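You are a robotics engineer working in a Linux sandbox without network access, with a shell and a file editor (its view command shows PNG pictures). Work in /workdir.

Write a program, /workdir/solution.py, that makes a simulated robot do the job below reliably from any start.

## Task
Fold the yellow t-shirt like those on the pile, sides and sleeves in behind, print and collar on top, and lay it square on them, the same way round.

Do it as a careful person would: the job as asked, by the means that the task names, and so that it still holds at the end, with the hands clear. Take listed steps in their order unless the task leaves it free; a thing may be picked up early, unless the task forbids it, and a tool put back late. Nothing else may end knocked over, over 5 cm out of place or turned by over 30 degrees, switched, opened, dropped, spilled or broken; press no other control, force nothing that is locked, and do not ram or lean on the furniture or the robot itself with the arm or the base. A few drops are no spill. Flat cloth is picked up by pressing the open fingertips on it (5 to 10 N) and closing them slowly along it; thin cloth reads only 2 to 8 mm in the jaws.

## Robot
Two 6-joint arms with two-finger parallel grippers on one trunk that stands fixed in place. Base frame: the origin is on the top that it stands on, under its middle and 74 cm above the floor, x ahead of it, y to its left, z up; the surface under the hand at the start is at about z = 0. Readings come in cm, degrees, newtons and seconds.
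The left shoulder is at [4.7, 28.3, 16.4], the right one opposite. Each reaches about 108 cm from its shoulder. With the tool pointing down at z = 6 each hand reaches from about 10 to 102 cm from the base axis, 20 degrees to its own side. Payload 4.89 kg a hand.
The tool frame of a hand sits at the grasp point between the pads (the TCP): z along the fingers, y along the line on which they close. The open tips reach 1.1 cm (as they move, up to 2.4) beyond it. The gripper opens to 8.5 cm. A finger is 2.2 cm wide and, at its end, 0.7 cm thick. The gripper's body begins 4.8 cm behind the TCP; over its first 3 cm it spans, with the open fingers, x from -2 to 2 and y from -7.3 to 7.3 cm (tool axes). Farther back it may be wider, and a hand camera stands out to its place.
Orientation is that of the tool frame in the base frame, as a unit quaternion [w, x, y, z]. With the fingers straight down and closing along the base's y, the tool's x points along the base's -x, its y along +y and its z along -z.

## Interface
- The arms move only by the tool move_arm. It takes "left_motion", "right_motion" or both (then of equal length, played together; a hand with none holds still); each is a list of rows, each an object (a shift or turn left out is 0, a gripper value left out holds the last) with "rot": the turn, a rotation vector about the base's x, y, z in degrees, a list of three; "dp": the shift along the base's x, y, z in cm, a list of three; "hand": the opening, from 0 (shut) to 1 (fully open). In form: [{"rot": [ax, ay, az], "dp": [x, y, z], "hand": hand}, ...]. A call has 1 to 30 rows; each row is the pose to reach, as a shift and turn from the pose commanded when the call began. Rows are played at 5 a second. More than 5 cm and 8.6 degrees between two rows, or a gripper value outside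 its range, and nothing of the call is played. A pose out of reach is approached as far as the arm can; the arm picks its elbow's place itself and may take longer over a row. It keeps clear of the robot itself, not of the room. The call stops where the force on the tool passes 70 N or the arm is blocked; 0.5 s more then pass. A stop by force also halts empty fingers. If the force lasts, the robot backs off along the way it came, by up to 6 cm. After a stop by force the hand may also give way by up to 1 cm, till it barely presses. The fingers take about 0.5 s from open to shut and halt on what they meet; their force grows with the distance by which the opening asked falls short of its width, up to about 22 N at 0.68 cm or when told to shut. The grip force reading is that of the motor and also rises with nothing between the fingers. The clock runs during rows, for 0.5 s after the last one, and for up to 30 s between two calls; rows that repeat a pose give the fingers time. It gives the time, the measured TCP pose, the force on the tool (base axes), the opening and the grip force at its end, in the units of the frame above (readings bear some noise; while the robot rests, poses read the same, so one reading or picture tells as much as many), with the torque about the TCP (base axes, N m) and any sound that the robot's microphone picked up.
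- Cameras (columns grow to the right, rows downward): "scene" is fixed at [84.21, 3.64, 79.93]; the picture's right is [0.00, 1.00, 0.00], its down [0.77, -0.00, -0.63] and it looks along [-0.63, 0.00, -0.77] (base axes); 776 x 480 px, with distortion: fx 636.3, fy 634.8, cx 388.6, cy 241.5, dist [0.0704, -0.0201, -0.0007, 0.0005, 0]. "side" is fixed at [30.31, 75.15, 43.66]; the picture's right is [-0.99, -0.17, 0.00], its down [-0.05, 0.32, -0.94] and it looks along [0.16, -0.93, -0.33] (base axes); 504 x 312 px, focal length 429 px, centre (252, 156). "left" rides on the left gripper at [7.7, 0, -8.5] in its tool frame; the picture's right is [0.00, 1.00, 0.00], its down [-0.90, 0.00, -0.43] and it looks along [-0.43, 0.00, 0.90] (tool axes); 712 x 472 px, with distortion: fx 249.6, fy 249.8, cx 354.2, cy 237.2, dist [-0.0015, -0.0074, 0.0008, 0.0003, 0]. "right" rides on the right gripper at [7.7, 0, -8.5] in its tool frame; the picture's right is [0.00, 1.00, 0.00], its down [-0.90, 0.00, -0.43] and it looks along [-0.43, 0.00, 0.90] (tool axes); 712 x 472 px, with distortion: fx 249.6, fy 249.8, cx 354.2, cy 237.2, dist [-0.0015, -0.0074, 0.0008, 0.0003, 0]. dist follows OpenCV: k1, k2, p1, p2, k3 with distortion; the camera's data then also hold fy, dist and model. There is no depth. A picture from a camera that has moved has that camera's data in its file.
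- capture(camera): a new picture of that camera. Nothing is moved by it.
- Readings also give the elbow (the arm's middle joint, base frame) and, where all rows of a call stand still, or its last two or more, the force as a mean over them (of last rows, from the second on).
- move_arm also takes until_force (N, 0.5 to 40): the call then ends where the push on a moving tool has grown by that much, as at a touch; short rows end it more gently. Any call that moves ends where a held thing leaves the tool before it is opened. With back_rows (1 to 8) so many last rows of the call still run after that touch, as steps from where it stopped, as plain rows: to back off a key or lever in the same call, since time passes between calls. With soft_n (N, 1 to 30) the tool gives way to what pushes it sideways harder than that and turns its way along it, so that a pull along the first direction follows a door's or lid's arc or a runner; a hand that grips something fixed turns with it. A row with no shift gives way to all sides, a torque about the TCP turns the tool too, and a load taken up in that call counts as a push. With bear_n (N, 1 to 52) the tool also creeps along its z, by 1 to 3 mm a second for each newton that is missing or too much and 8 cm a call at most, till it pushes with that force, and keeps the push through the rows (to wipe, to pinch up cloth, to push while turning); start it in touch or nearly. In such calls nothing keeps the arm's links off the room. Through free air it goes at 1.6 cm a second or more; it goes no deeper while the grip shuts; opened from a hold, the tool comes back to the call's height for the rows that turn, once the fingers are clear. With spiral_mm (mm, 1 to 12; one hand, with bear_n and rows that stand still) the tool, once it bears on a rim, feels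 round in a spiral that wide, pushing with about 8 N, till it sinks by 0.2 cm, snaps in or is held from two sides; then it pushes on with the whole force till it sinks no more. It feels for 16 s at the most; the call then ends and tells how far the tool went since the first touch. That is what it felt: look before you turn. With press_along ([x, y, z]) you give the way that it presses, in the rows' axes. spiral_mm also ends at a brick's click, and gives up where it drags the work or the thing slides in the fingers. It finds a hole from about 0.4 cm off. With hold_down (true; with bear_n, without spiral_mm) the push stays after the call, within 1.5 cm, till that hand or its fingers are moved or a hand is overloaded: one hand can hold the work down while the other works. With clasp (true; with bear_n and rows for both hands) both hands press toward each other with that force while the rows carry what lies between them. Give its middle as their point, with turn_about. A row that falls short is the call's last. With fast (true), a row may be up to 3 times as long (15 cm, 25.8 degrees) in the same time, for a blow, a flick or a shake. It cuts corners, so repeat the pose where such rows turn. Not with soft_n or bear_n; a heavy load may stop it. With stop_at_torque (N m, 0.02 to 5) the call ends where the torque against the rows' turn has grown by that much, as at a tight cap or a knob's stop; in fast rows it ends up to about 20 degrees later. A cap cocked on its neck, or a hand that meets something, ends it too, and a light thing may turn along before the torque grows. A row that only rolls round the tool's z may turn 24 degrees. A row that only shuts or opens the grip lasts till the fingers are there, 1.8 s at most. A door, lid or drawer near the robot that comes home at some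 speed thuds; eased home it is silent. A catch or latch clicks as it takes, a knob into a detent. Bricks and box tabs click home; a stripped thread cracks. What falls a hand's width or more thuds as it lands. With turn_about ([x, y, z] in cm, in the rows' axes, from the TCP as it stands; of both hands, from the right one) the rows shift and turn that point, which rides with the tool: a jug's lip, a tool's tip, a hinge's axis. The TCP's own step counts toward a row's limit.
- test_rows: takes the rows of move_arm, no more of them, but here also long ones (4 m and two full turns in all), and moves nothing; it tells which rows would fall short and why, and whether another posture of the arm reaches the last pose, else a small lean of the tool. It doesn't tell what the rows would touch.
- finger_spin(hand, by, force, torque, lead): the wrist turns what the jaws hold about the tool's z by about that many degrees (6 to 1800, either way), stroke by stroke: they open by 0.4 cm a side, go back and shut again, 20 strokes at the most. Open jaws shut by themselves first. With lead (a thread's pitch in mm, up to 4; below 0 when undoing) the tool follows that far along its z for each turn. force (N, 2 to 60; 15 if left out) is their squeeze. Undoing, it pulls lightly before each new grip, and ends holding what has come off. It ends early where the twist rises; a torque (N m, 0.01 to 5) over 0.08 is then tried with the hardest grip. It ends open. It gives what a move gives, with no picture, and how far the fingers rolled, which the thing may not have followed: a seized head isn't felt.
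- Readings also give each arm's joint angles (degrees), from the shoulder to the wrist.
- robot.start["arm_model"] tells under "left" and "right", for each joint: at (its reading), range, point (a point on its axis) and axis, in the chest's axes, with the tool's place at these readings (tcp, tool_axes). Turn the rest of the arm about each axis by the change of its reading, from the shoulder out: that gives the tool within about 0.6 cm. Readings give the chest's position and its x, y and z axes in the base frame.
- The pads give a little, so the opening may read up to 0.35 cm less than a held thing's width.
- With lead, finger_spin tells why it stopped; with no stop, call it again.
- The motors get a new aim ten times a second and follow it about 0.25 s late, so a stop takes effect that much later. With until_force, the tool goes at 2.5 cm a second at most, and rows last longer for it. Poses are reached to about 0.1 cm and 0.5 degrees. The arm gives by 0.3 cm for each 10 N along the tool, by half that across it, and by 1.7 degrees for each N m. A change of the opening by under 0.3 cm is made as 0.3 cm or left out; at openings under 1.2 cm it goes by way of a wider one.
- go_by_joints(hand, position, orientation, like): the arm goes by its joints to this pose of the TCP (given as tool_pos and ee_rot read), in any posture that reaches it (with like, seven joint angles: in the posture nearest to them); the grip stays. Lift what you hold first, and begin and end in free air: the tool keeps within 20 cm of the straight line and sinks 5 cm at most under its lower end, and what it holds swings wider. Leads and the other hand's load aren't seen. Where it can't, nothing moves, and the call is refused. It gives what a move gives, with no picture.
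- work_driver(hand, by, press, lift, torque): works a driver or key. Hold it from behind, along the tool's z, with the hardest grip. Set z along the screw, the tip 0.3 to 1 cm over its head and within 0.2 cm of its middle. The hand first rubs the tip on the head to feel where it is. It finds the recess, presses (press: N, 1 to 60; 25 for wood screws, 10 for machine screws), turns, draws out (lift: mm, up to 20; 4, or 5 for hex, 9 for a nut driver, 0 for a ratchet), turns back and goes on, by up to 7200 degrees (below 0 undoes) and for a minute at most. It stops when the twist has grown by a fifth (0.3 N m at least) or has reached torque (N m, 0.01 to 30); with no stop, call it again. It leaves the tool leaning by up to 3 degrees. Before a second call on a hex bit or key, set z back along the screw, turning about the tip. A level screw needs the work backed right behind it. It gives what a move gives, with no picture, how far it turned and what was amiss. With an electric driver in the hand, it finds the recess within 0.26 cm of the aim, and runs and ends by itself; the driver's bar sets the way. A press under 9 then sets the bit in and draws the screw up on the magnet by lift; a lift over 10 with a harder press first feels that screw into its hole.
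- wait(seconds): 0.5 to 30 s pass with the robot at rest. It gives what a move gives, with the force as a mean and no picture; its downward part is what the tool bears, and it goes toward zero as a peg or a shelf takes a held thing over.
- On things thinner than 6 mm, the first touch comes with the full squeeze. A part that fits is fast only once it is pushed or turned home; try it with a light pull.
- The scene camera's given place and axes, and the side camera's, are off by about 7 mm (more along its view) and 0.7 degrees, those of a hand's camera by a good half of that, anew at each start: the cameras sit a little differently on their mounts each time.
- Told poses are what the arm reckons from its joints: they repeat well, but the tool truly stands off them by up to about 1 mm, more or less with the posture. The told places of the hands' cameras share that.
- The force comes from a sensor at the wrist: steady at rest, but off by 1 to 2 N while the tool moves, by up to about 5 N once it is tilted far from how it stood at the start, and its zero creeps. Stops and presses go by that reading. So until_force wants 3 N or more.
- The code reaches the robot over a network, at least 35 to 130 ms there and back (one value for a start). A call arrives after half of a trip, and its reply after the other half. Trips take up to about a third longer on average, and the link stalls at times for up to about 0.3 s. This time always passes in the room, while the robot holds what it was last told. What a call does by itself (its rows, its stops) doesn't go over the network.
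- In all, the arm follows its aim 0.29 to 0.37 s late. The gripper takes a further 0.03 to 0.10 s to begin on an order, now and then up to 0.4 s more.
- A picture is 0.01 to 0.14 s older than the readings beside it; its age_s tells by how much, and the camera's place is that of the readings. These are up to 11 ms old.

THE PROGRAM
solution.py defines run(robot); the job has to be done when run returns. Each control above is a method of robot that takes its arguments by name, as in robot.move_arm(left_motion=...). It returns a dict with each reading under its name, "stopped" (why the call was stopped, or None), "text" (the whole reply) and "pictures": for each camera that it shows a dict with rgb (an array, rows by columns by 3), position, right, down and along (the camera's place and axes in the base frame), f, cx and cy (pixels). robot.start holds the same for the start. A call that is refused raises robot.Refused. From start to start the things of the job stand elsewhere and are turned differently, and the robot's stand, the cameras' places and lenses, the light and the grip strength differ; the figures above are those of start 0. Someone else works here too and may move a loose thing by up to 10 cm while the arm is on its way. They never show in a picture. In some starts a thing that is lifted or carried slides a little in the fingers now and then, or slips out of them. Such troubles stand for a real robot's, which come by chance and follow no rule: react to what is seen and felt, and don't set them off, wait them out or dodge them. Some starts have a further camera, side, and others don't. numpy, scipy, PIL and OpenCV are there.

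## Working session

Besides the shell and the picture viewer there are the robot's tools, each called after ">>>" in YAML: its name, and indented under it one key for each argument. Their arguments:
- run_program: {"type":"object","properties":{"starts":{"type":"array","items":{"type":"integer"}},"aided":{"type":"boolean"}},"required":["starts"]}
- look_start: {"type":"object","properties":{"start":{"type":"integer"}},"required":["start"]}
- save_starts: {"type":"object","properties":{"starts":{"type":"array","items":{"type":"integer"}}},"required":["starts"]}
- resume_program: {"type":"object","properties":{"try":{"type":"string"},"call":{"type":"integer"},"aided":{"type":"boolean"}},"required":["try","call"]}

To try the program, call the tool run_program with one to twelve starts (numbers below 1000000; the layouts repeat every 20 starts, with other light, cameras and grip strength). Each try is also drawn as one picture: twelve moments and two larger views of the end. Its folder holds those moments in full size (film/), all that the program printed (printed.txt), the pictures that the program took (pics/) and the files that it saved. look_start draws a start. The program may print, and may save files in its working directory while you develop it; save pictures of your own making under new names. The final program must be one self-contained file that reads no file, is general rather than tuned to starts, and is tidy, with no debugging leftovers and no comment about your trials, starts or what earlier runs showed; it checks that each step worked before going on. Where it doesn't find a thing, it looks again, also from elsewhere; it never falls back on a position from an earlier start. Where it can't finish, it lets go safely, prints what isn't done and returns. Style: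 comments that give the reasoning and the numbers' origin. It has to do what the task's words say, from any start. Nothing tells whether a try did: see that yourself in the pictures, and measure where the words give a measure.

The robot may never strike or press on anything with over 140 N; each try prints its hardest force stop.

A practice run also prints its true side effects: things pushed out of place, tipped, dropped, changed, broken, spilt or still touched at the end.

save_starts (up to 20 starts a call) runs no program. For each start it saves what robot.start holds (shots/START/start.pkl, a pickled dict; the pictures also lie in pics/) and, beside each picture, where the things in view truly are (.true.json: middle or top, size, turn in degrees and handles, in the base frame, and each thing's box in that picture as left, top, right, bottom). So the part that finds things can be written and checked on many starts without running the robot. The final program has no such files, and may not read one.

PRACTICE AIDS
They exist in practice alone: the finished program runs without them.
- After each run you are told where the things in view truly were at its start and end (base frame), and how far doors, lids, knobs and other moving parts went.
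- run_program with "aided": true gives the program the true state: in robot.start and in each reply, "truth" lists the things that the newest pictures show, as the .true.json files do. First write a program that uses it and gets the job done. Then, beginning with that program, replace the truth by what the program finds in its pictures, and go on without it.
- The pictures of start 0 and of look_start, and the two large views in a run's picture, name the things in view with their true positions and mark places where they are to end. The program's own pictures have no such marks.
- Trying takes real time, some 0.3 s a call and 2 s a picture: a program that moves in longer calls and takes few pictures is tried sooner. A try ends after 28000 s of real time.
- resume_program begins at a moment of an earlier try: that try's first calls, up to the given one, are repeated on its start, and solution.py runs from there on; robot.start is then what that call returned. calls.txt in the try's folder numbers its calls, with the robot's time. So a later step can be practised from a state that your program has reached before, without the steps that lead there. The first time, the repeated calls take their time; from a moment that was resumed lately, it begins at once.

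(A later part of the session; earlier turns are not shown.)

View /workdir/pics/scenes0.png

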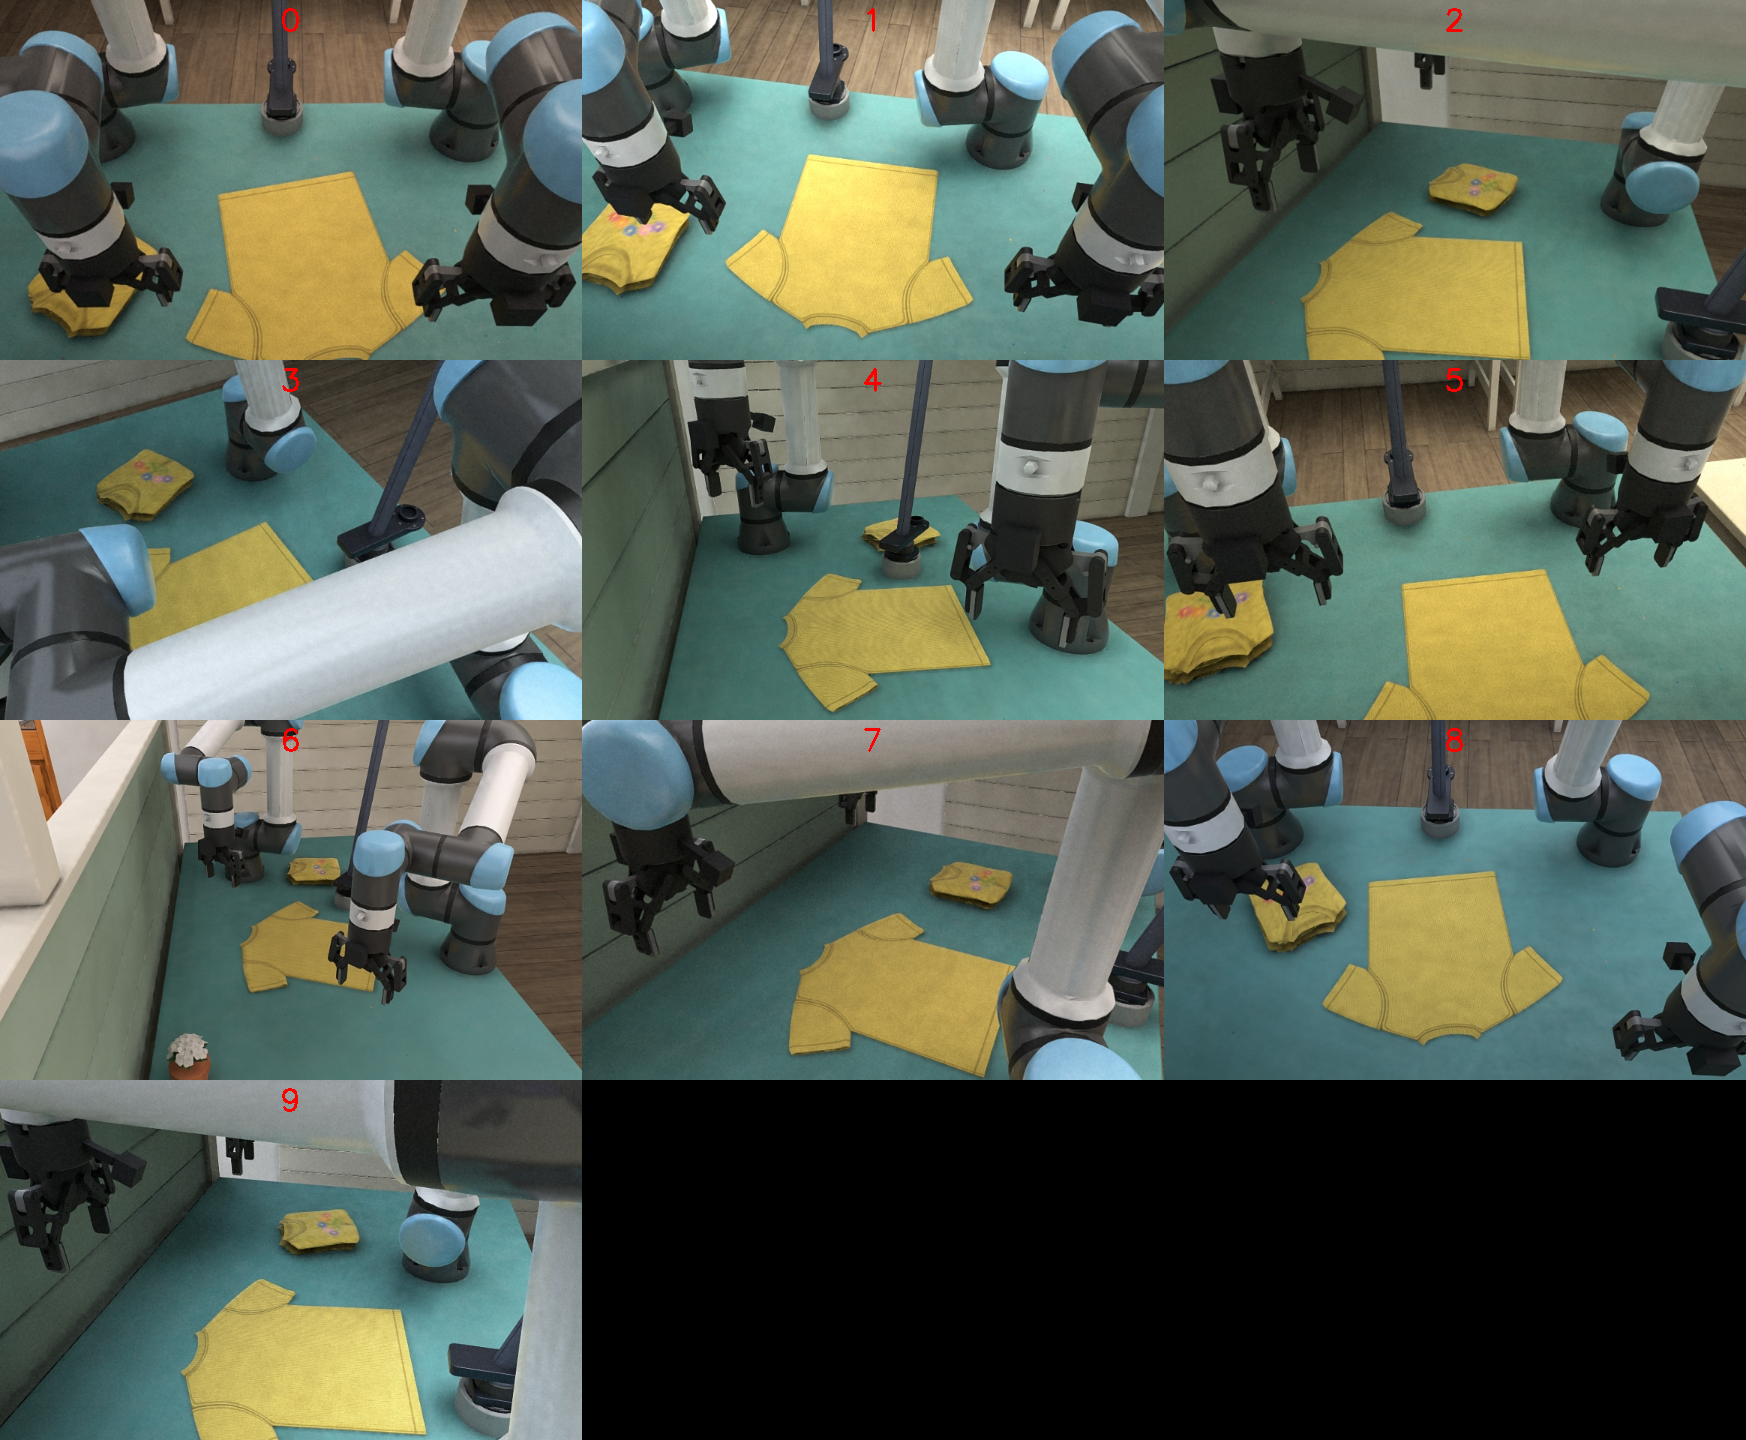

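View /workdir/pics/scenes1.png

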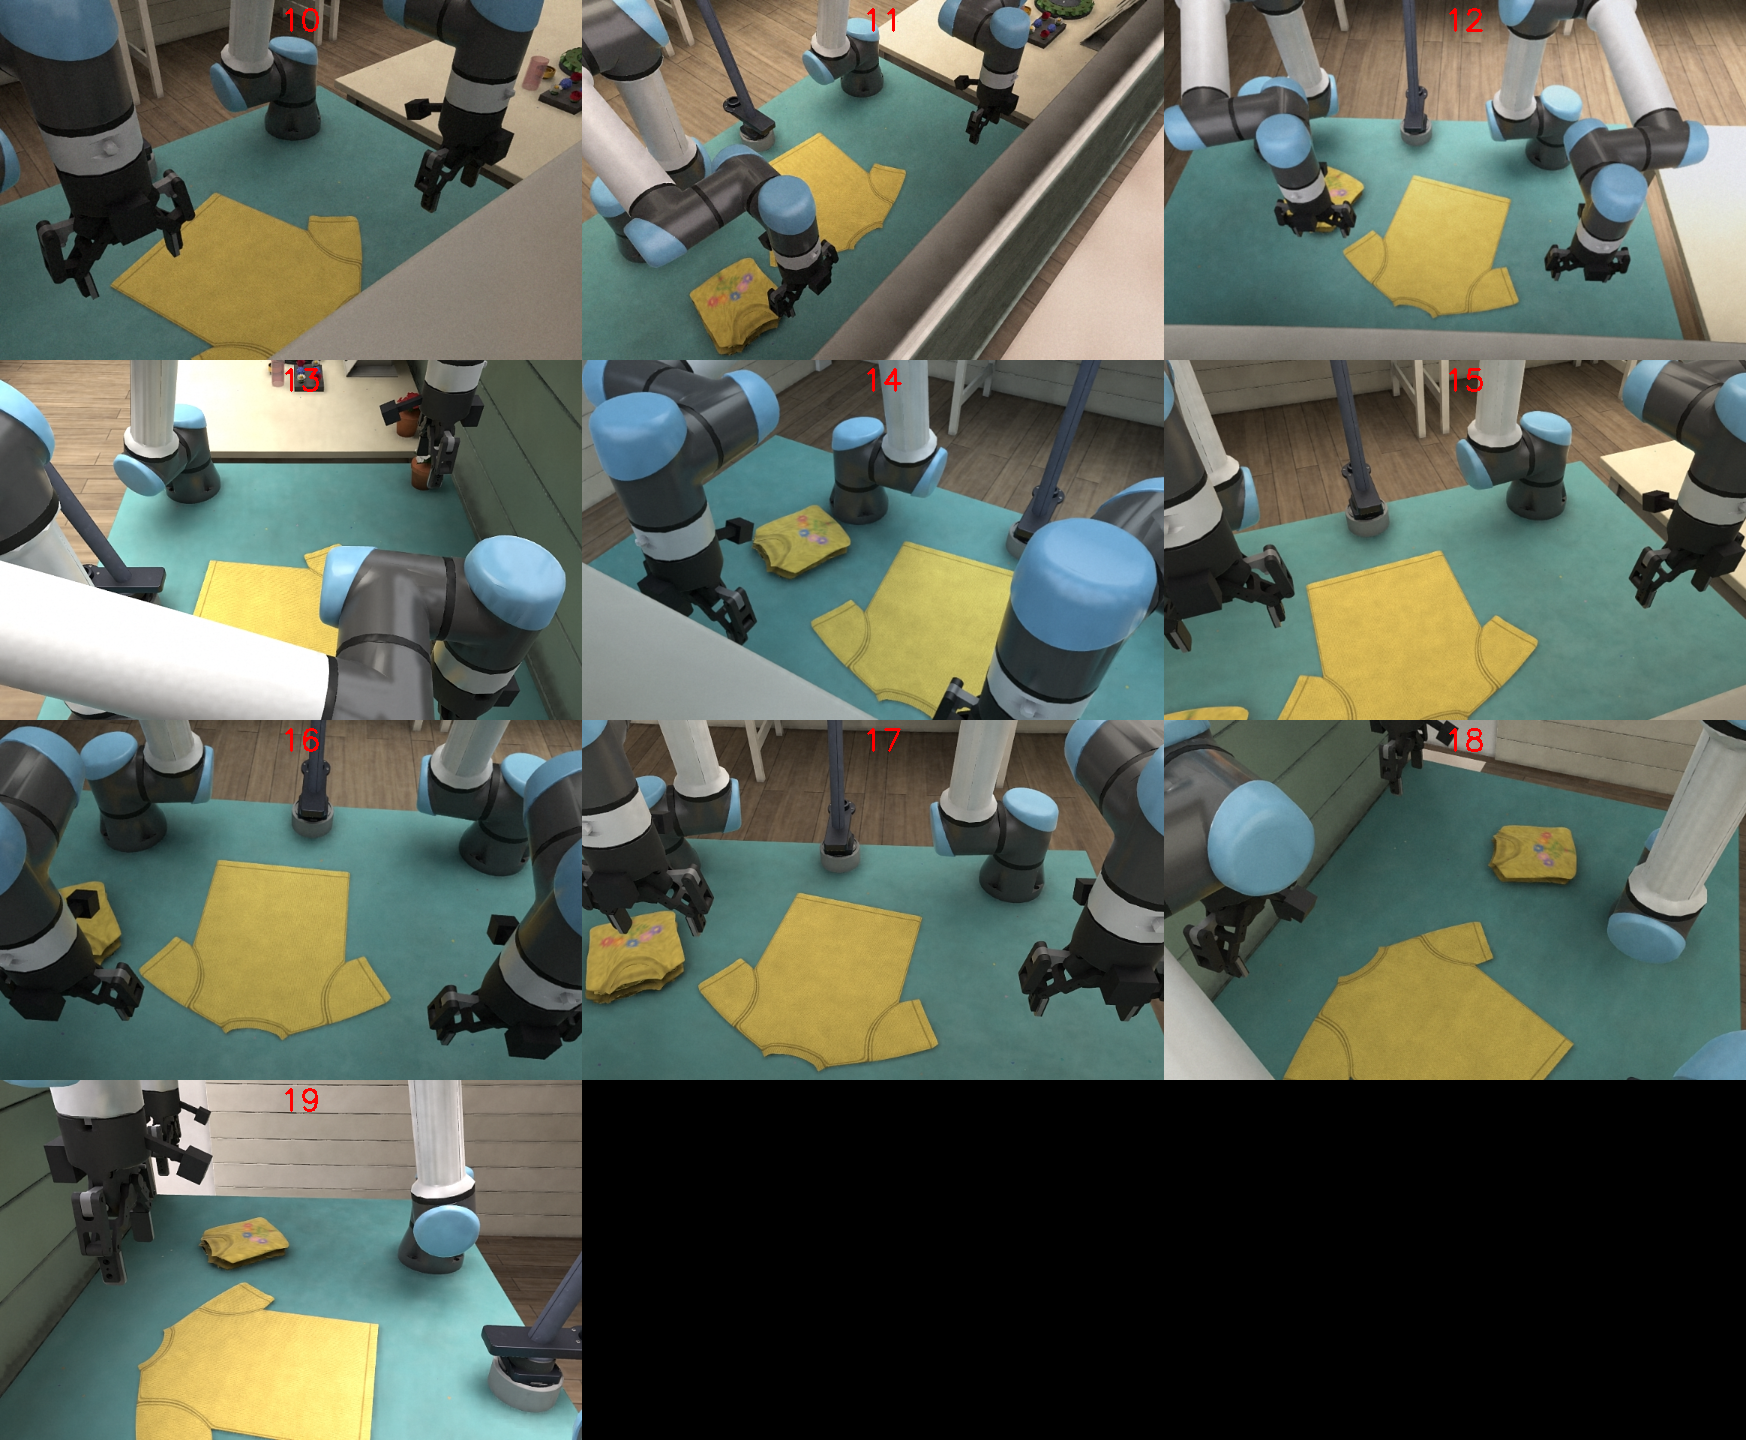

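>>> look_start:
  start: 4

```text
time_s: 0.0
left_tool_pos: [53.47, 41.91, 30.27]
left_ee_rot: [0.0, 0.0, 1.0, 0.0]
left_ft_force: [0.0, 0.0, 0.0]
left_torque: [0.0, 0.0, 0.0]
left_grip_width: 8.51
left_gripper_force: 0.0
left_joint angles: [-16.3, -4.6, 0.0, 100.9, 96.3, 90.0, -16.3]
left_elbow: [2.9, 40.4, 58.79]
right_tool_pos: [47.21, -5.47, 34.03]
right_ee_rot: [0.0, 0.0, 1.0, 0.0]
right_ft_force: [0.0, 0.0, 0.0]
right_torque: [0.0, 0.0, 0.0]
right_grip_width: 8.51
right_gripper_force: 0.0
right_joint angles: [27.5, 5.7, 0.0, 85.0, 90.7, 90.0, 27.5]
right_elbow: [9.4, -39.4, 58.7]
chest position: [-0.01, -0.01, 16.41]
chest axes: [[1.0, 0.0, 0.0], [0.0, 1.0, 0.0], [0.0, 0.0, 1.0]]
pictures: runs/002_start4/pics/000_scene.png, runs/002_start4/pics/000_right.png, runs/002_start4/pics/000_left.png, runs/002_start4/pics/000_side.png
```

>>> look_start:
  start: 6

```text
time_s: 0.0
left_tool_pos: [60.14, 37.8, 23.54]
left_ee_rot: [0.0, 0.0, 1.0, -0.001]
left_ft_force: [0.0, 0.0, 0.0]
left_torque: [0.0, 0.0, 0.0]
left_grip_width: 8.51
left_gripper_force: 0.1
left_joint angles: [-9.9, 6.6, 0.0, 99.5, 106.1, 89.9, -10.0]
left_elbow: [11.0, 42.19, 58.59]
right_tool_pos: [45.83, -12.4, 24.29]
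right_ee_rot: [0.0, 0.0, 1.0, 0.0]
right_ft_force: [0.0, 0.0, 0.0]
right_torque: [0.0, 0.0, 0.0]
right_grip_width: 8.51
right_gripper_force: 0.0
right_joint angles: [21.0, 0.0, 0.0, 105.4, 105.4, 90.0, 21.0]
right_elbow: [5.68, -41.3, 58.91]
chest position: [0.02, -0.01, 16.4]
chest axes: [[1.0, 0.0, 0.0], [0.0, 1.0, 0.0], [0.0, 0.0, 1.0]]
pictures: runs/003_start6/pics/000_scene.png, runs/003_start6/pics/000_right.png, runs/003_start6/pics/000_left.png, runs/003_start6/pics/000_side.png
```

```bash
cd /workdir; python3 -c "
import cv2,numpy as np
for d,n in (('runs/002_start4',4),('runs/003_start6',6)):
    ims=[cv2.resize(cv2.imread(f'{d}/pics/000_{c}.png'),(776,480)) for c in ('scene','side','right','left')]
    cv2.imwrite(f'pics/s{n}.png',np.vstack([np.hstack(ims[:2]),np.hstack(ims[2:])]))
"; cat runs/002_start4/pics/000_side.json; ls runs runs/*
```

```text
{"position": [81.18, 118.35, 47.33], "right": [-0.9055, 0.4243, 0.0], "down": [0.0965, 0.206, -0.9738], "along": [-0.4131, -0.8818, -0.2275], "f": 428.6, "cx": 252.0, "cy": 156.0, "age_s": 0.105}runs:
002_start4
003_start6

runs/002_start4:
pics

runs/003_start6:
pics
```

View /workdir/pics/s4.png

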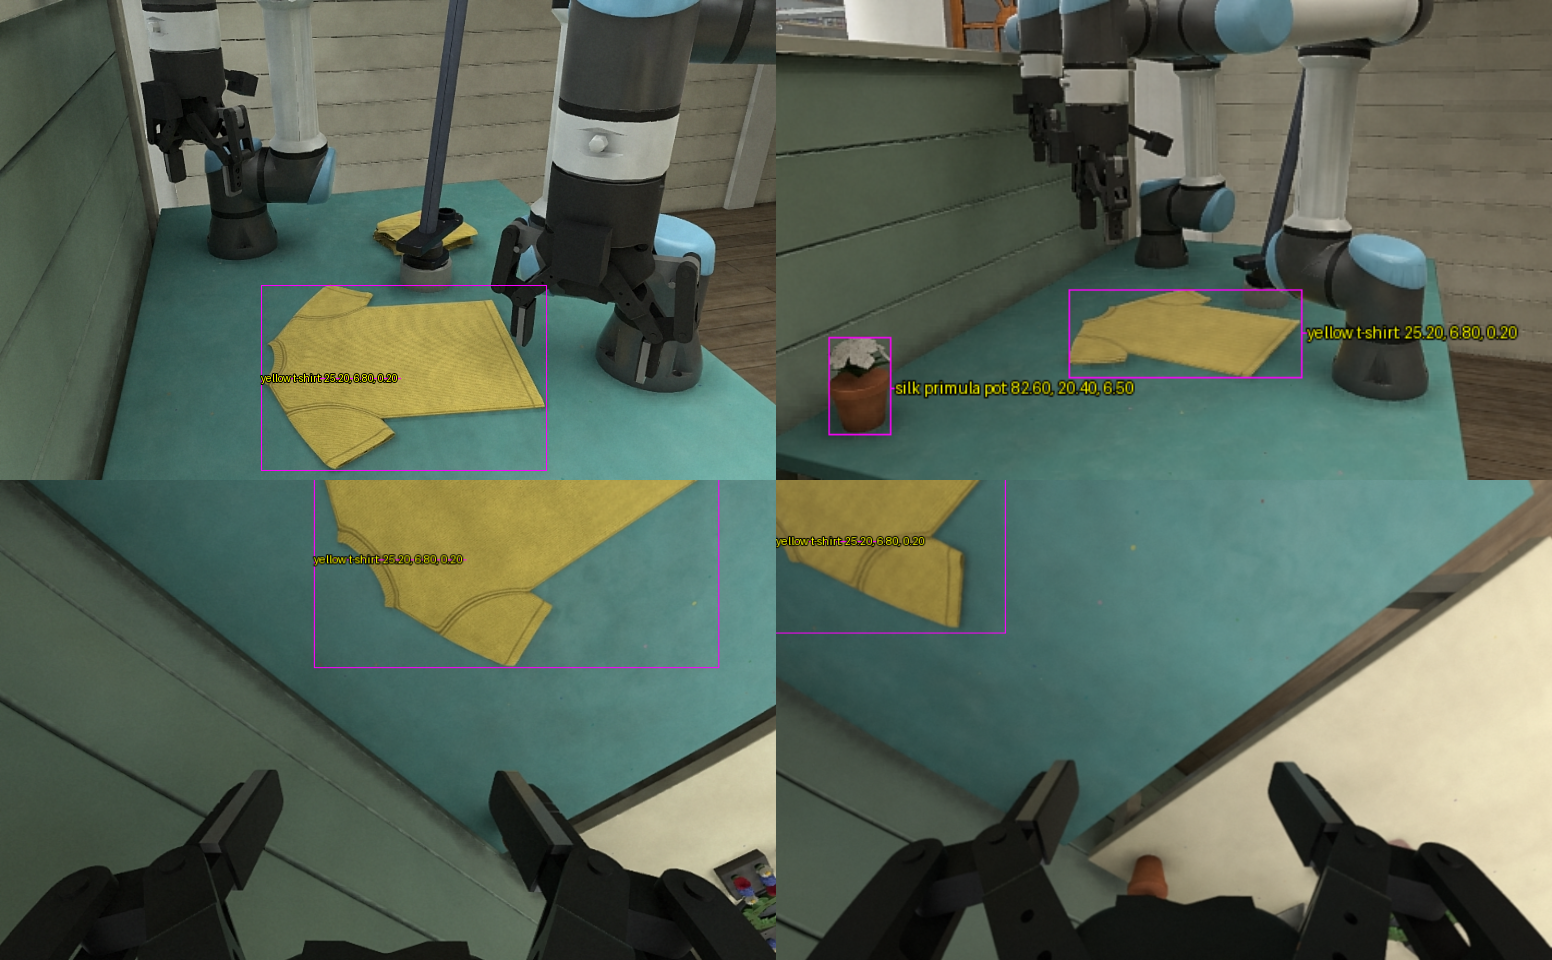

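View /workdir/pics/s6.png

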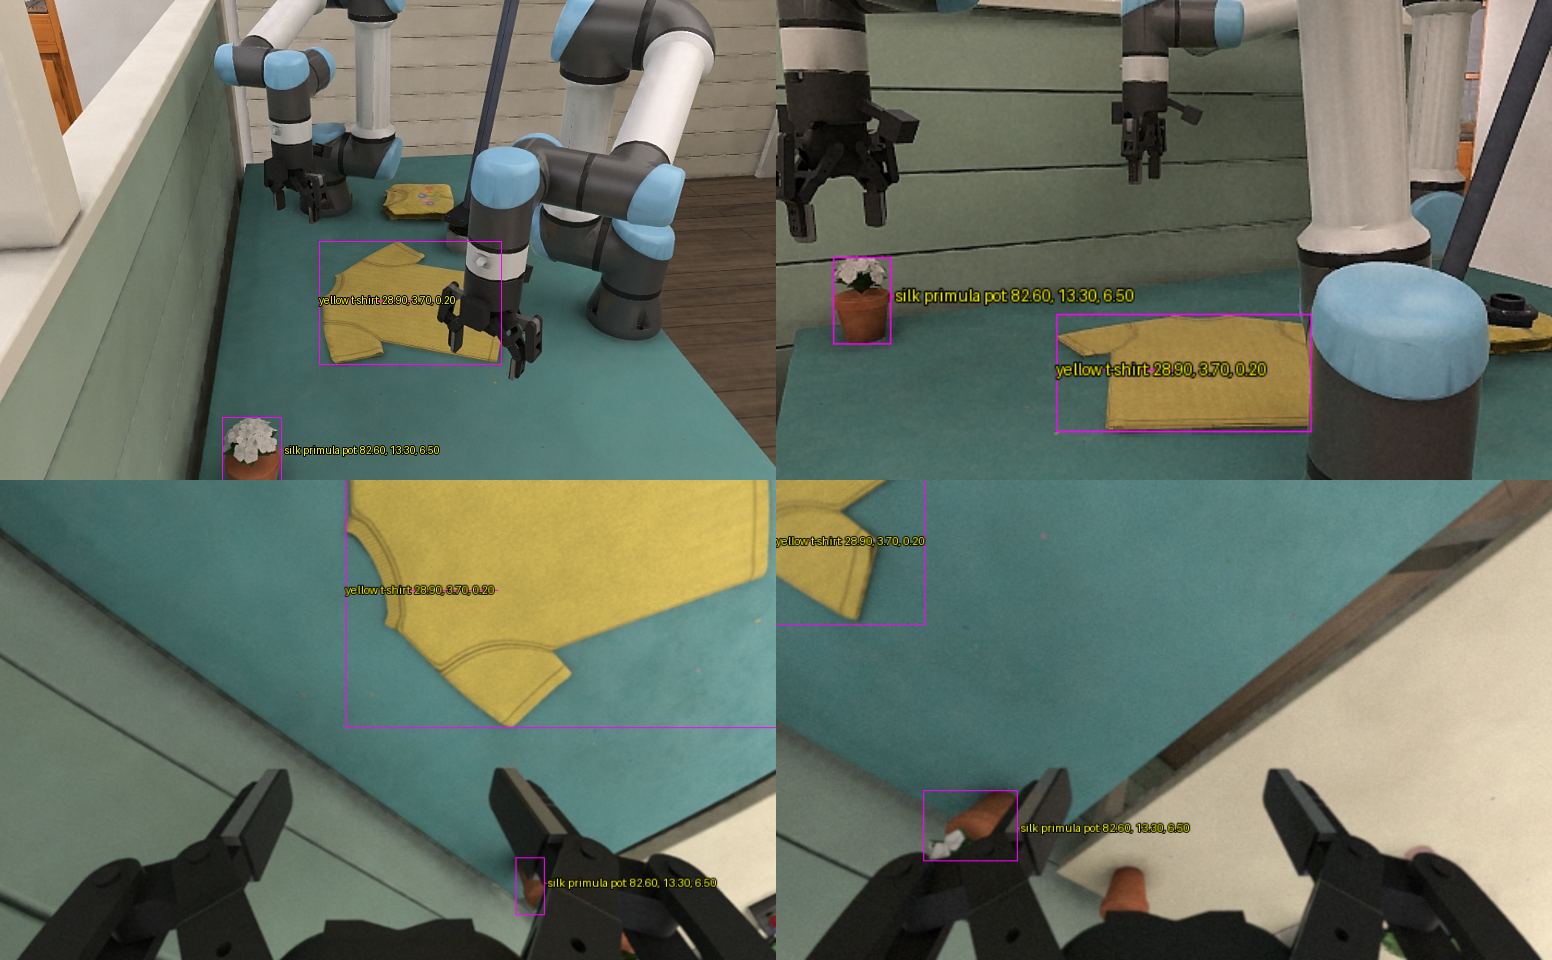

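```bash
mkdir -p /workdir/dev; cd /workdir; cat > dev/lib0.py <<'EOF'
import numpy as np, cv2, time, json
from scipy.spatial.transform import Rotation as Rot
np.set_printoptions(precision=2, suppress=True, linewidth=200)
DOWN = Rot.from_quat([0, 1, 0, 0])
def ori(yaw=0., pitch=0., roll=0.):
    # pitch>0 : fingers point to -x (before yaw) ; roll>0: fingers point to +y
    return Rot.from_euler('z', yaw, degrees=True) * Rot.from_euler('y', pitch, degrees=True) * Rot.from_euler('x', roll, degrees=True) * DOWN
class Bot:
    def __init__(s, robot):
        s.r = robot; s.last = robot.start; s.truth = robot.start.get('truth')
    def upd(s, rep):
        if 'left_tool_pos' in rep: s.last = rep
        if rep.get('truth'): s.truth = rep['truth']
        return rep
    def pos(s, h): return np.array(s.last[h + '_tool_pos'], float)
    def rot(s, h):
        w, x, y, z = s.last[h + '_ee_rot']; return Rot.from_quat([x, y, z, w])
    def show(s, tag=''):
        l = s.last
        print(f"[{l['time_s']:.1f}] {tag} stop={l.get('stopped')}", *[f"| {h[0]} {s.pos(h)} F{np.array(l[h+'_ft_force'])} w{l[h+'_grip_width']} g{l[h+'_gripper_force']}" for h in ('left', 'right')])
    def play(s, paths, tag='', **kw):
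        """paths: hand -> list of (pos, rot, grip)"""
        n = len(next(iter(paths.values())))
        for i in range(0, n, 30):
            args = {}
            for h, p in paths.items():
                p0, r0 = s.pos(h), s.rot(h)
                rows = []
                for (q, r, g) in p[i:i + 30]:
                    row = {'dp': [float(v) for v in np.array(q) - p0], 'rot': [float(v) for v in (r * r0.inv()).as_rotvec(degrees=True)]}
                    if g is not None: row['hand'] = float(g)
                    rows.append(row)
                args[h + '_motion'] = rows
            s.upd(s.r.move_arm(**args, **kw))
            s.show(tag)
            if s.last.get('stopped'): break
        return s.last
    def go(s, tag='', step=4., n=None, kw={}, **tg):
        """tg: hand -> list of waypoints (pos, rot, grip)"""
        tg = {h: (w if isinstance(w, list) else [w]) for h, w in tg.items()}
        cur = {h: (s.pos(h), s.rot(h), s.last[h + '_grip_width'] / 8.52) for h in tg}
        paths = {h: [] for h in tg}
        for k in range(len(next(iter(tg.values())))):
            m = 1
            W = {}
            for h in tg:
                p, r, g = tg[h][k]
                p = cur[h][0] if p is None else np.array(p, float); r = cur[h][1] if r is None else r
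                W[h] = (p, r, g)
                m = max(m, int(np.ceil(np.linalg.norm(p - cur[h][0]) / step)), int(np.ceil(np.degrees((r * cur[h][1].inv()).magnitude()) / 7.5)))
            if n: m = max(m, n)
            for h in tg:
                p, r, g = W[h]; p0, r0, g0 = cur[h]
                rv = (r * r0.inv()).as_rotvec()
                for i in range(1, m + 1):
                    t = i / m
                    paths[h].append((p0 + t * (p - p0), Rot.from_rotvec(rv * t) * r0, None if g is None else float(np.clip(g0 + t * (g - g0), 0, 1))))
                cur[h] = (p, r, g0 if g is None else g)
        return s.play(paths, tag, **kw)
    def cap(s, cam):
        rep = s.r.capture(camera=cam)
        s.upd(rep)
        return rep['pictures'][cam]
    def thing(s, name):
        t = s.truth
        if isinstance(t, dict): t = t['things']
        return [o for o in t if o['name'] == name]
EOF
cat > dev/e1.py <<'EOF'
def run(robot):
    b = Bot(robot)
    print(type(b.truth), b.truth)
    t0=time.time()
    b.go('look', left=([42, 8, 38], ori(0, 20), None), right=([44, -33, 25], ori(0, 20), None))
    print(b.last['text']); print(list(b.last), list(b.last.get('pictures',{})), time.time()-t0)
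    b.cap('left'); b.cap('right'); print(time.time()-t0)
    sh = b.thing('yellow t-shirt')[0]
    c = np.array(sh['own_corners'])[:, :2]
    hem = (c[0] + c[1]) / 2; u = np.array(sh['neck'][:2]) - hem; u /= np.linalg.norm(u); v = np.array([-u[1], u[0]])
    yaw = np.degrees(np.arctan2(u[1], u[0]))
    P = lambda a, bb, z: np.r_[hem + a * u + bb * v, z]
    b.go('over', left=(P(5, 12.5, 6), ori(yaw), 0.6), right=([44, -33, 25], ori(0, 0), None))
    b.go('touch', left=(P(5, 12.5, 0), None, None), step=0.5, kw=dict(until_force=5))
    print(b.last['text']); print(time.time()-t0)
    b.cap('side'); b.cap('left')
    rows = [{'dp': [0, 0, 0], 'hand': float(g)} for g in np.linspace(0.55, 0, 12)] + [{'dp': [0, 0, 0], 'hand': 0}] * 2
    b.upd(robot.move_arm(left_motion=rows, bear_n=7)); b.show('pinch')
    print(b.last['text']); print(time.time()-t0)
    b.cap('side'); b.cap('left')
    b.go('lift', left=(P(5, 12.5, 10), None, None), step=2)
    b.cap('side'); b.cap('left'); b.cap('scene')
    b.go('lift', left=(P(5, 12.5, 20), None, None), step=2)
    b.cap('side'); b.cap('left'); b.cap('scene')
    print(b.truth); print(time.time()-t0)
EOF
cat dev/lib0.py dev/e1.py > solution.py
```

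```text
(no output)
```

>>> run_program:
  starts: [0]
  aided: true

```text
start 0: the program ran to its end; ended at 16 s after 18 calls; force stops 0; side effects: posy tee is still touched; picture: runs/004_start0/film.png
truly, at the start (base frame, cm): yellow t-shirt middle [39.6, 5.7, 0.2], its own corners (two of the hem, then the upper outer ends) [[22.8, -13.4, 0.2], [16.3, 16.0, 0.3], [44.5, 30.4, 0.3], [54.4, -14.6, 0.3]], the middle of its top edge [57.2, 9.6, 0.2], 100% lying open; folded yellow t-shirt middle [42.8, -33.2, 3.0], turned -118.0 degrees; folded yellow t-shirt middle [42.5, -34.0, 1.0], turned -121.0 degrees; silk primula pot middle [74.0, 52.8, 6.5], turned -90.0 degrees
truly, at the end (base frame, cm): yellow t-shirt middle [32.3, 9.8, 4.1], its own corners (two of the hem, then the upper outer ends) [[13.6, 0.9, 0.2], [17.8, 15.8, 17.7], [30.9, 28.6, 0.1], [44.8, -10.2, 0.3]], the middle of its top edge [48.3, 13.9, 0.2], 74% lying open; folded yellow t-shirt middle [42.8, -33.2, 3.0], turned -118.0 degrees; folded yellow t-shirt middle [42.5, -34.0, 1.0], turned -121.0 degrees
pos: [44.08, -33.01, 24.97]
right_ee_rot: [-0.004, 0.001, 1.0, 0.001]
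right_ft_force: [-0.3, 0.2, 0.1]
right_torque: [-0.03, -0.02, -0.02]
right_grip_width: 8.52
right_gripper_force: 0.2
right_joint angles: [-6.8, -15.6, 0.0, 117.5, 101.5, 89.9, -6.7]
right_elbow: [-5.28, -39.99, 57.29]
left joints allow a turn about the tool's z of: [220.0, -120.0]
chest position: [0.0, 0.01, 16.42]
chest axes: [[1.0, 0.0, 0.0], [0.0, 1.0, 0.0], [0.0, 0.0, 1.0]]
stopped in row 11 (left hand): the force on the tool changed by as much as was asked; the commanded pose now lies on the row's line, as far along as the tool got
10.373363733291626
[12.3] pinch stop=None | l [21.8  14.52  2.63] F[1.3 0.6 4.6] w0.53 g21.3 | r [ 44.07 -33.01  24.97] F[-0.3  0.6 -0.2] w8.52 g0.0
time_s: 12.3
left_tool_pos: [21.8, 14.52, 2.63]
left_ee_rot: [-0.001, -0.106, 0.994, -0.004]
left_ft_force: [1.3, 0.6, 4.6]
left_mean force: [0.76, -0.78, 8.14]
left_torque: [-0.08, -0.03, -0.01]
left_grip_width: 0.53
left_gripper_force: 21.3
left_joint angles: [34.7, -5.7, 0.0, 150.2, 144.8, 89.6, 46.9]
left_elbow: [2.11, 43.8, 58.69]
right_tool_pos: [44.07, -33.01, 24.97]
right_ee_rot: [-0.004, 0.001, 1.0, 0.001]
right_ft_force: [-0.3, 0.6, -0.2]
right_mean force: [-0.33, 0.32, -0.05]
right_torque: [-0.09, -0.02, -0.02]
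right_grip_width: 8.52
right_gripper_force: 0.0
right_joint angles: [-6.8, -15.6, 0.0, 117.5, 101.5, 89.9, -6.7]
right_elbow: [-5.28, -39.99, 57.29]
left joints allow a turn about the tool's z of: [220.0, -120.0]
chest position: [0.0, 0.01, 16.42]
chest axes: [[1.0, 0.0, 0.0001], [0.0, 1.0, 0.0], [-0.0001, 0.0, 1.0]]
30.638765335083008
[14.0] lift stop=None | l [21.71 14.64  9.75] F[ 0.3  0.  -0.4] w0.53 g21.7 | r [ 44.08 -33.01  24.97] F[-0.4  0.4 -0.3] w8.52 g0.0
[16.1] lift stop=None | l [21.7  14.6  20.01] F[ 0.   0.3 -0.6] w0.53 g21.5 | r [ 44.08 -33.01  24.97] F[-0.3  0.2 -0.4] w8.52 g0.0
[{'name': 'yellow t-shirt', 'centre': [32.3, 9.8, 4.1], 'corners': [[29.6, 28.6, 0.2], [13.6, 0.9, 0.2], [43.9, -11.1, 0.3], [48.8, 19.2, 0.2]], 'top_z': 19.7, 'own_corners': [[13.6, 0.9, 0.2], [17.8, 15.8, 17.7], [30.9, 28.6, 0.1], [44.8, -10.2, 0.3]], 'lies_open': 0.74, 'neck': [48.3, 13.9, 0.2]}, {'name': 'folded yellow t-shirt', 'centre': [42.8, -33.2, 3.0], 'size': [18.0, 19.9, 2.0], 'yaw': -118.0, 'tilt': 0, 'foot_top_z': [2.0, 4.1]}, {'name': 'folded yellow t-shirt', 'centre': [42.5, -34.0, 1.0], 'size': [18.0, 19.9, 2.0], 'yaw': -121.0, 'tilt': 0, 'foot_top_z': [-0.2, 2.2]}]
54.08279466629028
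```

```bash
cd /workdir; ls runs/004_start0 runs/004_start0/*; cat runs/004_start0/calls.txt; grep -v -E '^(right_|chest)' runs/004_start0/printed.txt | head -50
```

```text
runs/004_start0/calls.txt
runs/004_start0/film.png
runs/004_start0/printed.txt
runs/004_start0/solution.py

runs/004_start0:
calls.txt
film
film.png
pics
printed.txt
solution.py

runs/004_start0/film:
00_0s.png
01_0s.png
02_5s.png
03_5s.png
04_12s.png
05_12s.png
06_14s.png
07_14s.png
08_16s.png
09_16s.png
10_16s.png
11_16s.png

runs/004_start0/pics:
000_left.json
000_left.png
000_right.json
000_right.png
000_scene.json
000_scene.png
000_side.json
000_side.png
002_left.json
002_left.png
003_right.json
003_right.png
007_side.json
007_side.png
008_left.json
008_left.png
011_side.json
011_side.png
012_left.json
012_left.png
014_side.json
014_side.png
015_left.json
015_left.png
016_scene.json
016_scene.png
018_side.json
018_side.png
019_left.json
019_left.png
020_scene.json
020_scene.png
1 2.2 s move_arm
2 2.2 s capture
3 2.3 s capture
4 5.0 s move_arm
5 7.7 s move_arm
6 7.7 s capture
7 7.8 s capture
8 12.3 s move_arm
9 12.4 s capture
10 12.4 s capture
11 14.0 s move_arm
12 14.0 s capture
13 14.1 s capture
14 14.2 s capture
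15 16.1 s move_arm
16 16.1 s capture
17 16.2 s capture
18 16.3 s capture
<class 'list'> [{'name': 'yellow t-shirt', 'centre': [39.6, 5.7, 0.2], 'corners': [[44.5, 30.4, 0.3], [16.3, 16.0, 0.3], [22.8, -13.4, 0.2], [54.4, -14.6, 0.3]], 'top_z': 0.8, 'own_corners': [[22.8, -13.4, 0.2], [16.3, 16.0, 0.3], [44.5, 30.4, 0.3], [54.4, -14.6, 0.3]], 'lies_open': 1.0, 'neck': [57.2, 9.6, 0.2]}, {'name': 'folded yellow t-shirt', 'centre': [42.8, -33.2, 3.0], 'size': [18.0, 19.9, 2.0], 'yaw': -118.0, 'tilt': 0, 'foot_top_z': [2.0, 4.1]}, {'name': 'folded yellow t-shirt', 'centre': [42.5, -34.0, 1.0], 'size': [18.0, 19.9, 2.0], 'yaw': -121.0, 'tilt': 0, 'foot_top_z': [-0.2, 2.2]}, {'name': 'silk primula pot', 'centre': [74.0, 52.8, 6.5], 'size': [8.4, 8.0, 13.1], 'yaw': -90.0, 'tilt': 0, 'foot_top_z': [0.0, 13.1]}]
[2.2] look stop=None | l [41.95  8.04 38.01] F[-0.3 -0.3  0.3] w8.52 g0.0 | r [ 43.98 -33.01  25.03] F[-1.   1.2  0.4] w8.52 g0.1
time_s: 2.2
left_tool_pos: [41.95, 8.04, 38.01]
left_ee_rot: [-0.171, 0.0, 0.985, 0.002]
left_ft_force: [-0.3, -0.3, 0.3]
left_torque: [0.03, -0.04, 0.0]
left_grip_width: 8.52
left_gripper_force: 0.0
left_joint angles: [23.7, 7.8, 0.0, 74.3, 63.9, 82.4, 22.4]
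left_elbow: [11.0, 39.0, 58.49]
left joints allow a turn about the tool's z of: [190.0, -150.0]
right joints allow a turn about the tool's z of: [180.0, -170.0]
['stopped', 'text', 'time_s', 'left_tool_pos', 'left_ee_rot', 'left_ft_force', 'left_torque', 'left_grip_width', 'left_gripper_force', 'left_joint angles', 'left_elbow', 'right_tool_pos', 'right_ee_rot', 'right_ft_force', 'right_torque', 'right_grip_width', 'right_gripper_force', 'right_joint angles', 'right_elbow', "left joints allow a turn about the tool's z of", "right joints allow a turn about the tool's z of", 'chest position', 'chest axes', 'truth', 'pictures'] [] 1.4504280090332031
3.6779837608337402
[5.0] over stop=None | l [21.75 14.55  6.02] F[0.  0.2 0.2] w5.17 g0.0 | r [ 44.08 -33.    24.97] F[-0.3  0.4 -0.1] w8.52 g0.1
[7.7] touch stop=stopped in row 11 (left hand): the force on the tool changed by as much as was asked; the commanded pose now lies on the row's line, as far along as the tool got | l [21.82 14.58  2.3 ] F[-0.4 -0.4  1.4] w5.0 g0.4 | r [ 44.08 -33.01  24.97] F[-0.3  0.2  0.1] w8.52 g0.2
time_s: 7.7
left_tool_pos: [21.82, 14.58, 2.3]
left_ee_rot: [-0.003, -0.106, 0.994, -0.005]
left_ft_force: [-0.4, -0.4, 1.4]
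left_torque: [-0.11, -0.08, -0.01]
left_grip_width: 5.0
left_gripper_force: 0.4
left_joint angles: [34.3, -5.2, 0.0, 150.5, 145.5, 89.3, 46.5]
left_elbow: [2.5, 43.6, 58.7]
left joints allow a turn about the tool's z of: [220.0, -120.0]
stopped in row 11 (left hand): the force on the tool changed by as much as was asked; the commanded pose now lies on the row's line, as far along as the tool got
10.373363733291626
[12.3] pinch stop=None | l [21.8  14.52  2.63] F[1.3 0.6 4.6] w0.53 g21.3 | r [ 44.07 -33.01  24.97] F[-0.3  0.6 -0.2] w8.52 g0.0
time_s: 12.3
left_tool_pos: [21.8, 14.52, 2.63]
left_ee_rot: [-0.001, -0.106, 0.994, -0.004]
left_ft_force: [1.3, 0.6, 4.6]
left_mean force: [0.76, -0.78, 8.14]
left_torque: [-0.08, -0.03, -0.01]
left_grip_width: 0.53
left_gripper_force: 21.3
left_joint angles: [34.7, -5.7, 0.0, 150.2, 144.8, 89.6, 46.9]
left_elbow: [2.11, 43.8, 58.69]
left joints allow a turn about the tool's z of: [220.0, -120.0]
30.638765335083008
[14.0] lift stop=None | l [21.71 14.64  9.75] F[ 0.3  0.  -0.4] w0.53 g21.7 | r [ 44.08 -33.01  24.97] F[-0.4  0.4 -0.3] w8.52 g0.0
[16.1] lift stop=None | l [21.7  14.6  20.01] F[ 0.   0.3 -0.6] w0.53 g21.5 | r [ 44.08 -33.01  24.97] F[-0.3  0.2 -0.4] w8.52 g0.0
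[{'name': 'yellow t-shirt', 'centre': [32.3, 9.8, 4.1], 'corners': [[29.6, 28.6, 0.2], [13.6, 0.9, 0.2], [43.9, -11.1, 0.3], [48.8, 19.2, 0.2]], 'top_z': 19.7, 'own_corners': [[13.6, 0.9, 0.2], [17.8, 15.8, 17.7], [30.9, 28.6, 0.1], [44.8, -10.2, 0.3]], 'lies_open': 0.74, 'neck': [48.3, 13.9, 0.2]}, {'name': 'folded yellow t-shirt', 'centre': [42.8, -33.2, 3.0], 'size': [18.0, 19.9, 2.0], 'yaw': -118.0, 'tilt': 0, 'foot_top_z': [2.0, 4.1]}, {'name': 'folded yellow t-shirt', 'centre': [42.5, -34.0, 1.0], 'size': [18.0, 19.9, 2.0], 'yaw': -121.0, 'tilt': 0, 'foot_top_z': [-0.2, 2.2]}]
54.08279466629028
```

View /workdir/runs/004_start0/film.png

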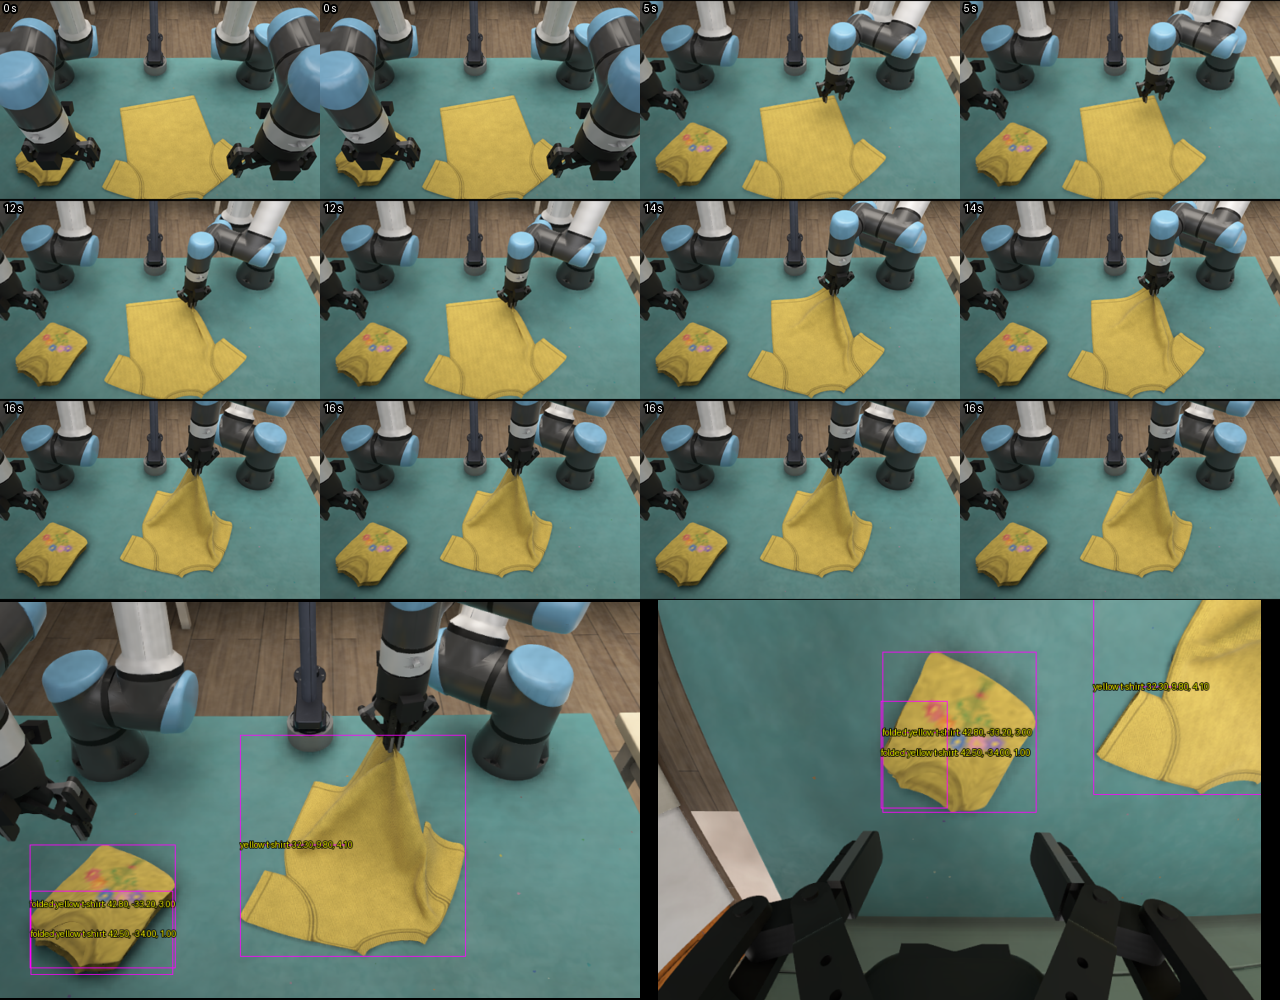

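```bash
cd /workdir; cat > dev/mont.py <<'EOF'
import sys,cv2,numpy as np,glob,os
# usage: mont.py out cols width files...
out,cols,w=sys.argv[1],int(sys.argv[2]),int(sys.argv[3]); fs=sys.argv[4:]
ims=[]
for f in fs:
    im=cv2.imread(f); h=int(w*im.shape[0]/im.shape[1]); im=cv2.resize(im,(w,h),interpolation=cv2.INTER_AREA if w<im.shape[1] else cv2.INTER_CUBIC)
    cv2.putText(im,'/'.join(f.split('/')[1:2]+f.split('/')[-1:])[:-4],(4,14),0,0.45,(255,255,255),1); ims.append(im)
H=max(i.shape[0] for i in ims); ims=[np.vstack([i,np.zeros((H-i.shape[0],w,3),np.uint8)]) for i in ims]
while len(ims)%cols: ims.append(np.zeros_like(ims[0]))
cv2.imwrite(out,np.vstack([np.hstack(ims[i:i+cols]) for i in range(0,len(ims),cols)]))
EOF
R=runs/004_start0/pics; python3 dev/mont.py pics/m.png 2 712 $R/002_left.png $R/003_right.png $R/008_left.png $R/012_left.png $R/011_side.png $R/014_side.png
```

```text
(no output)
```

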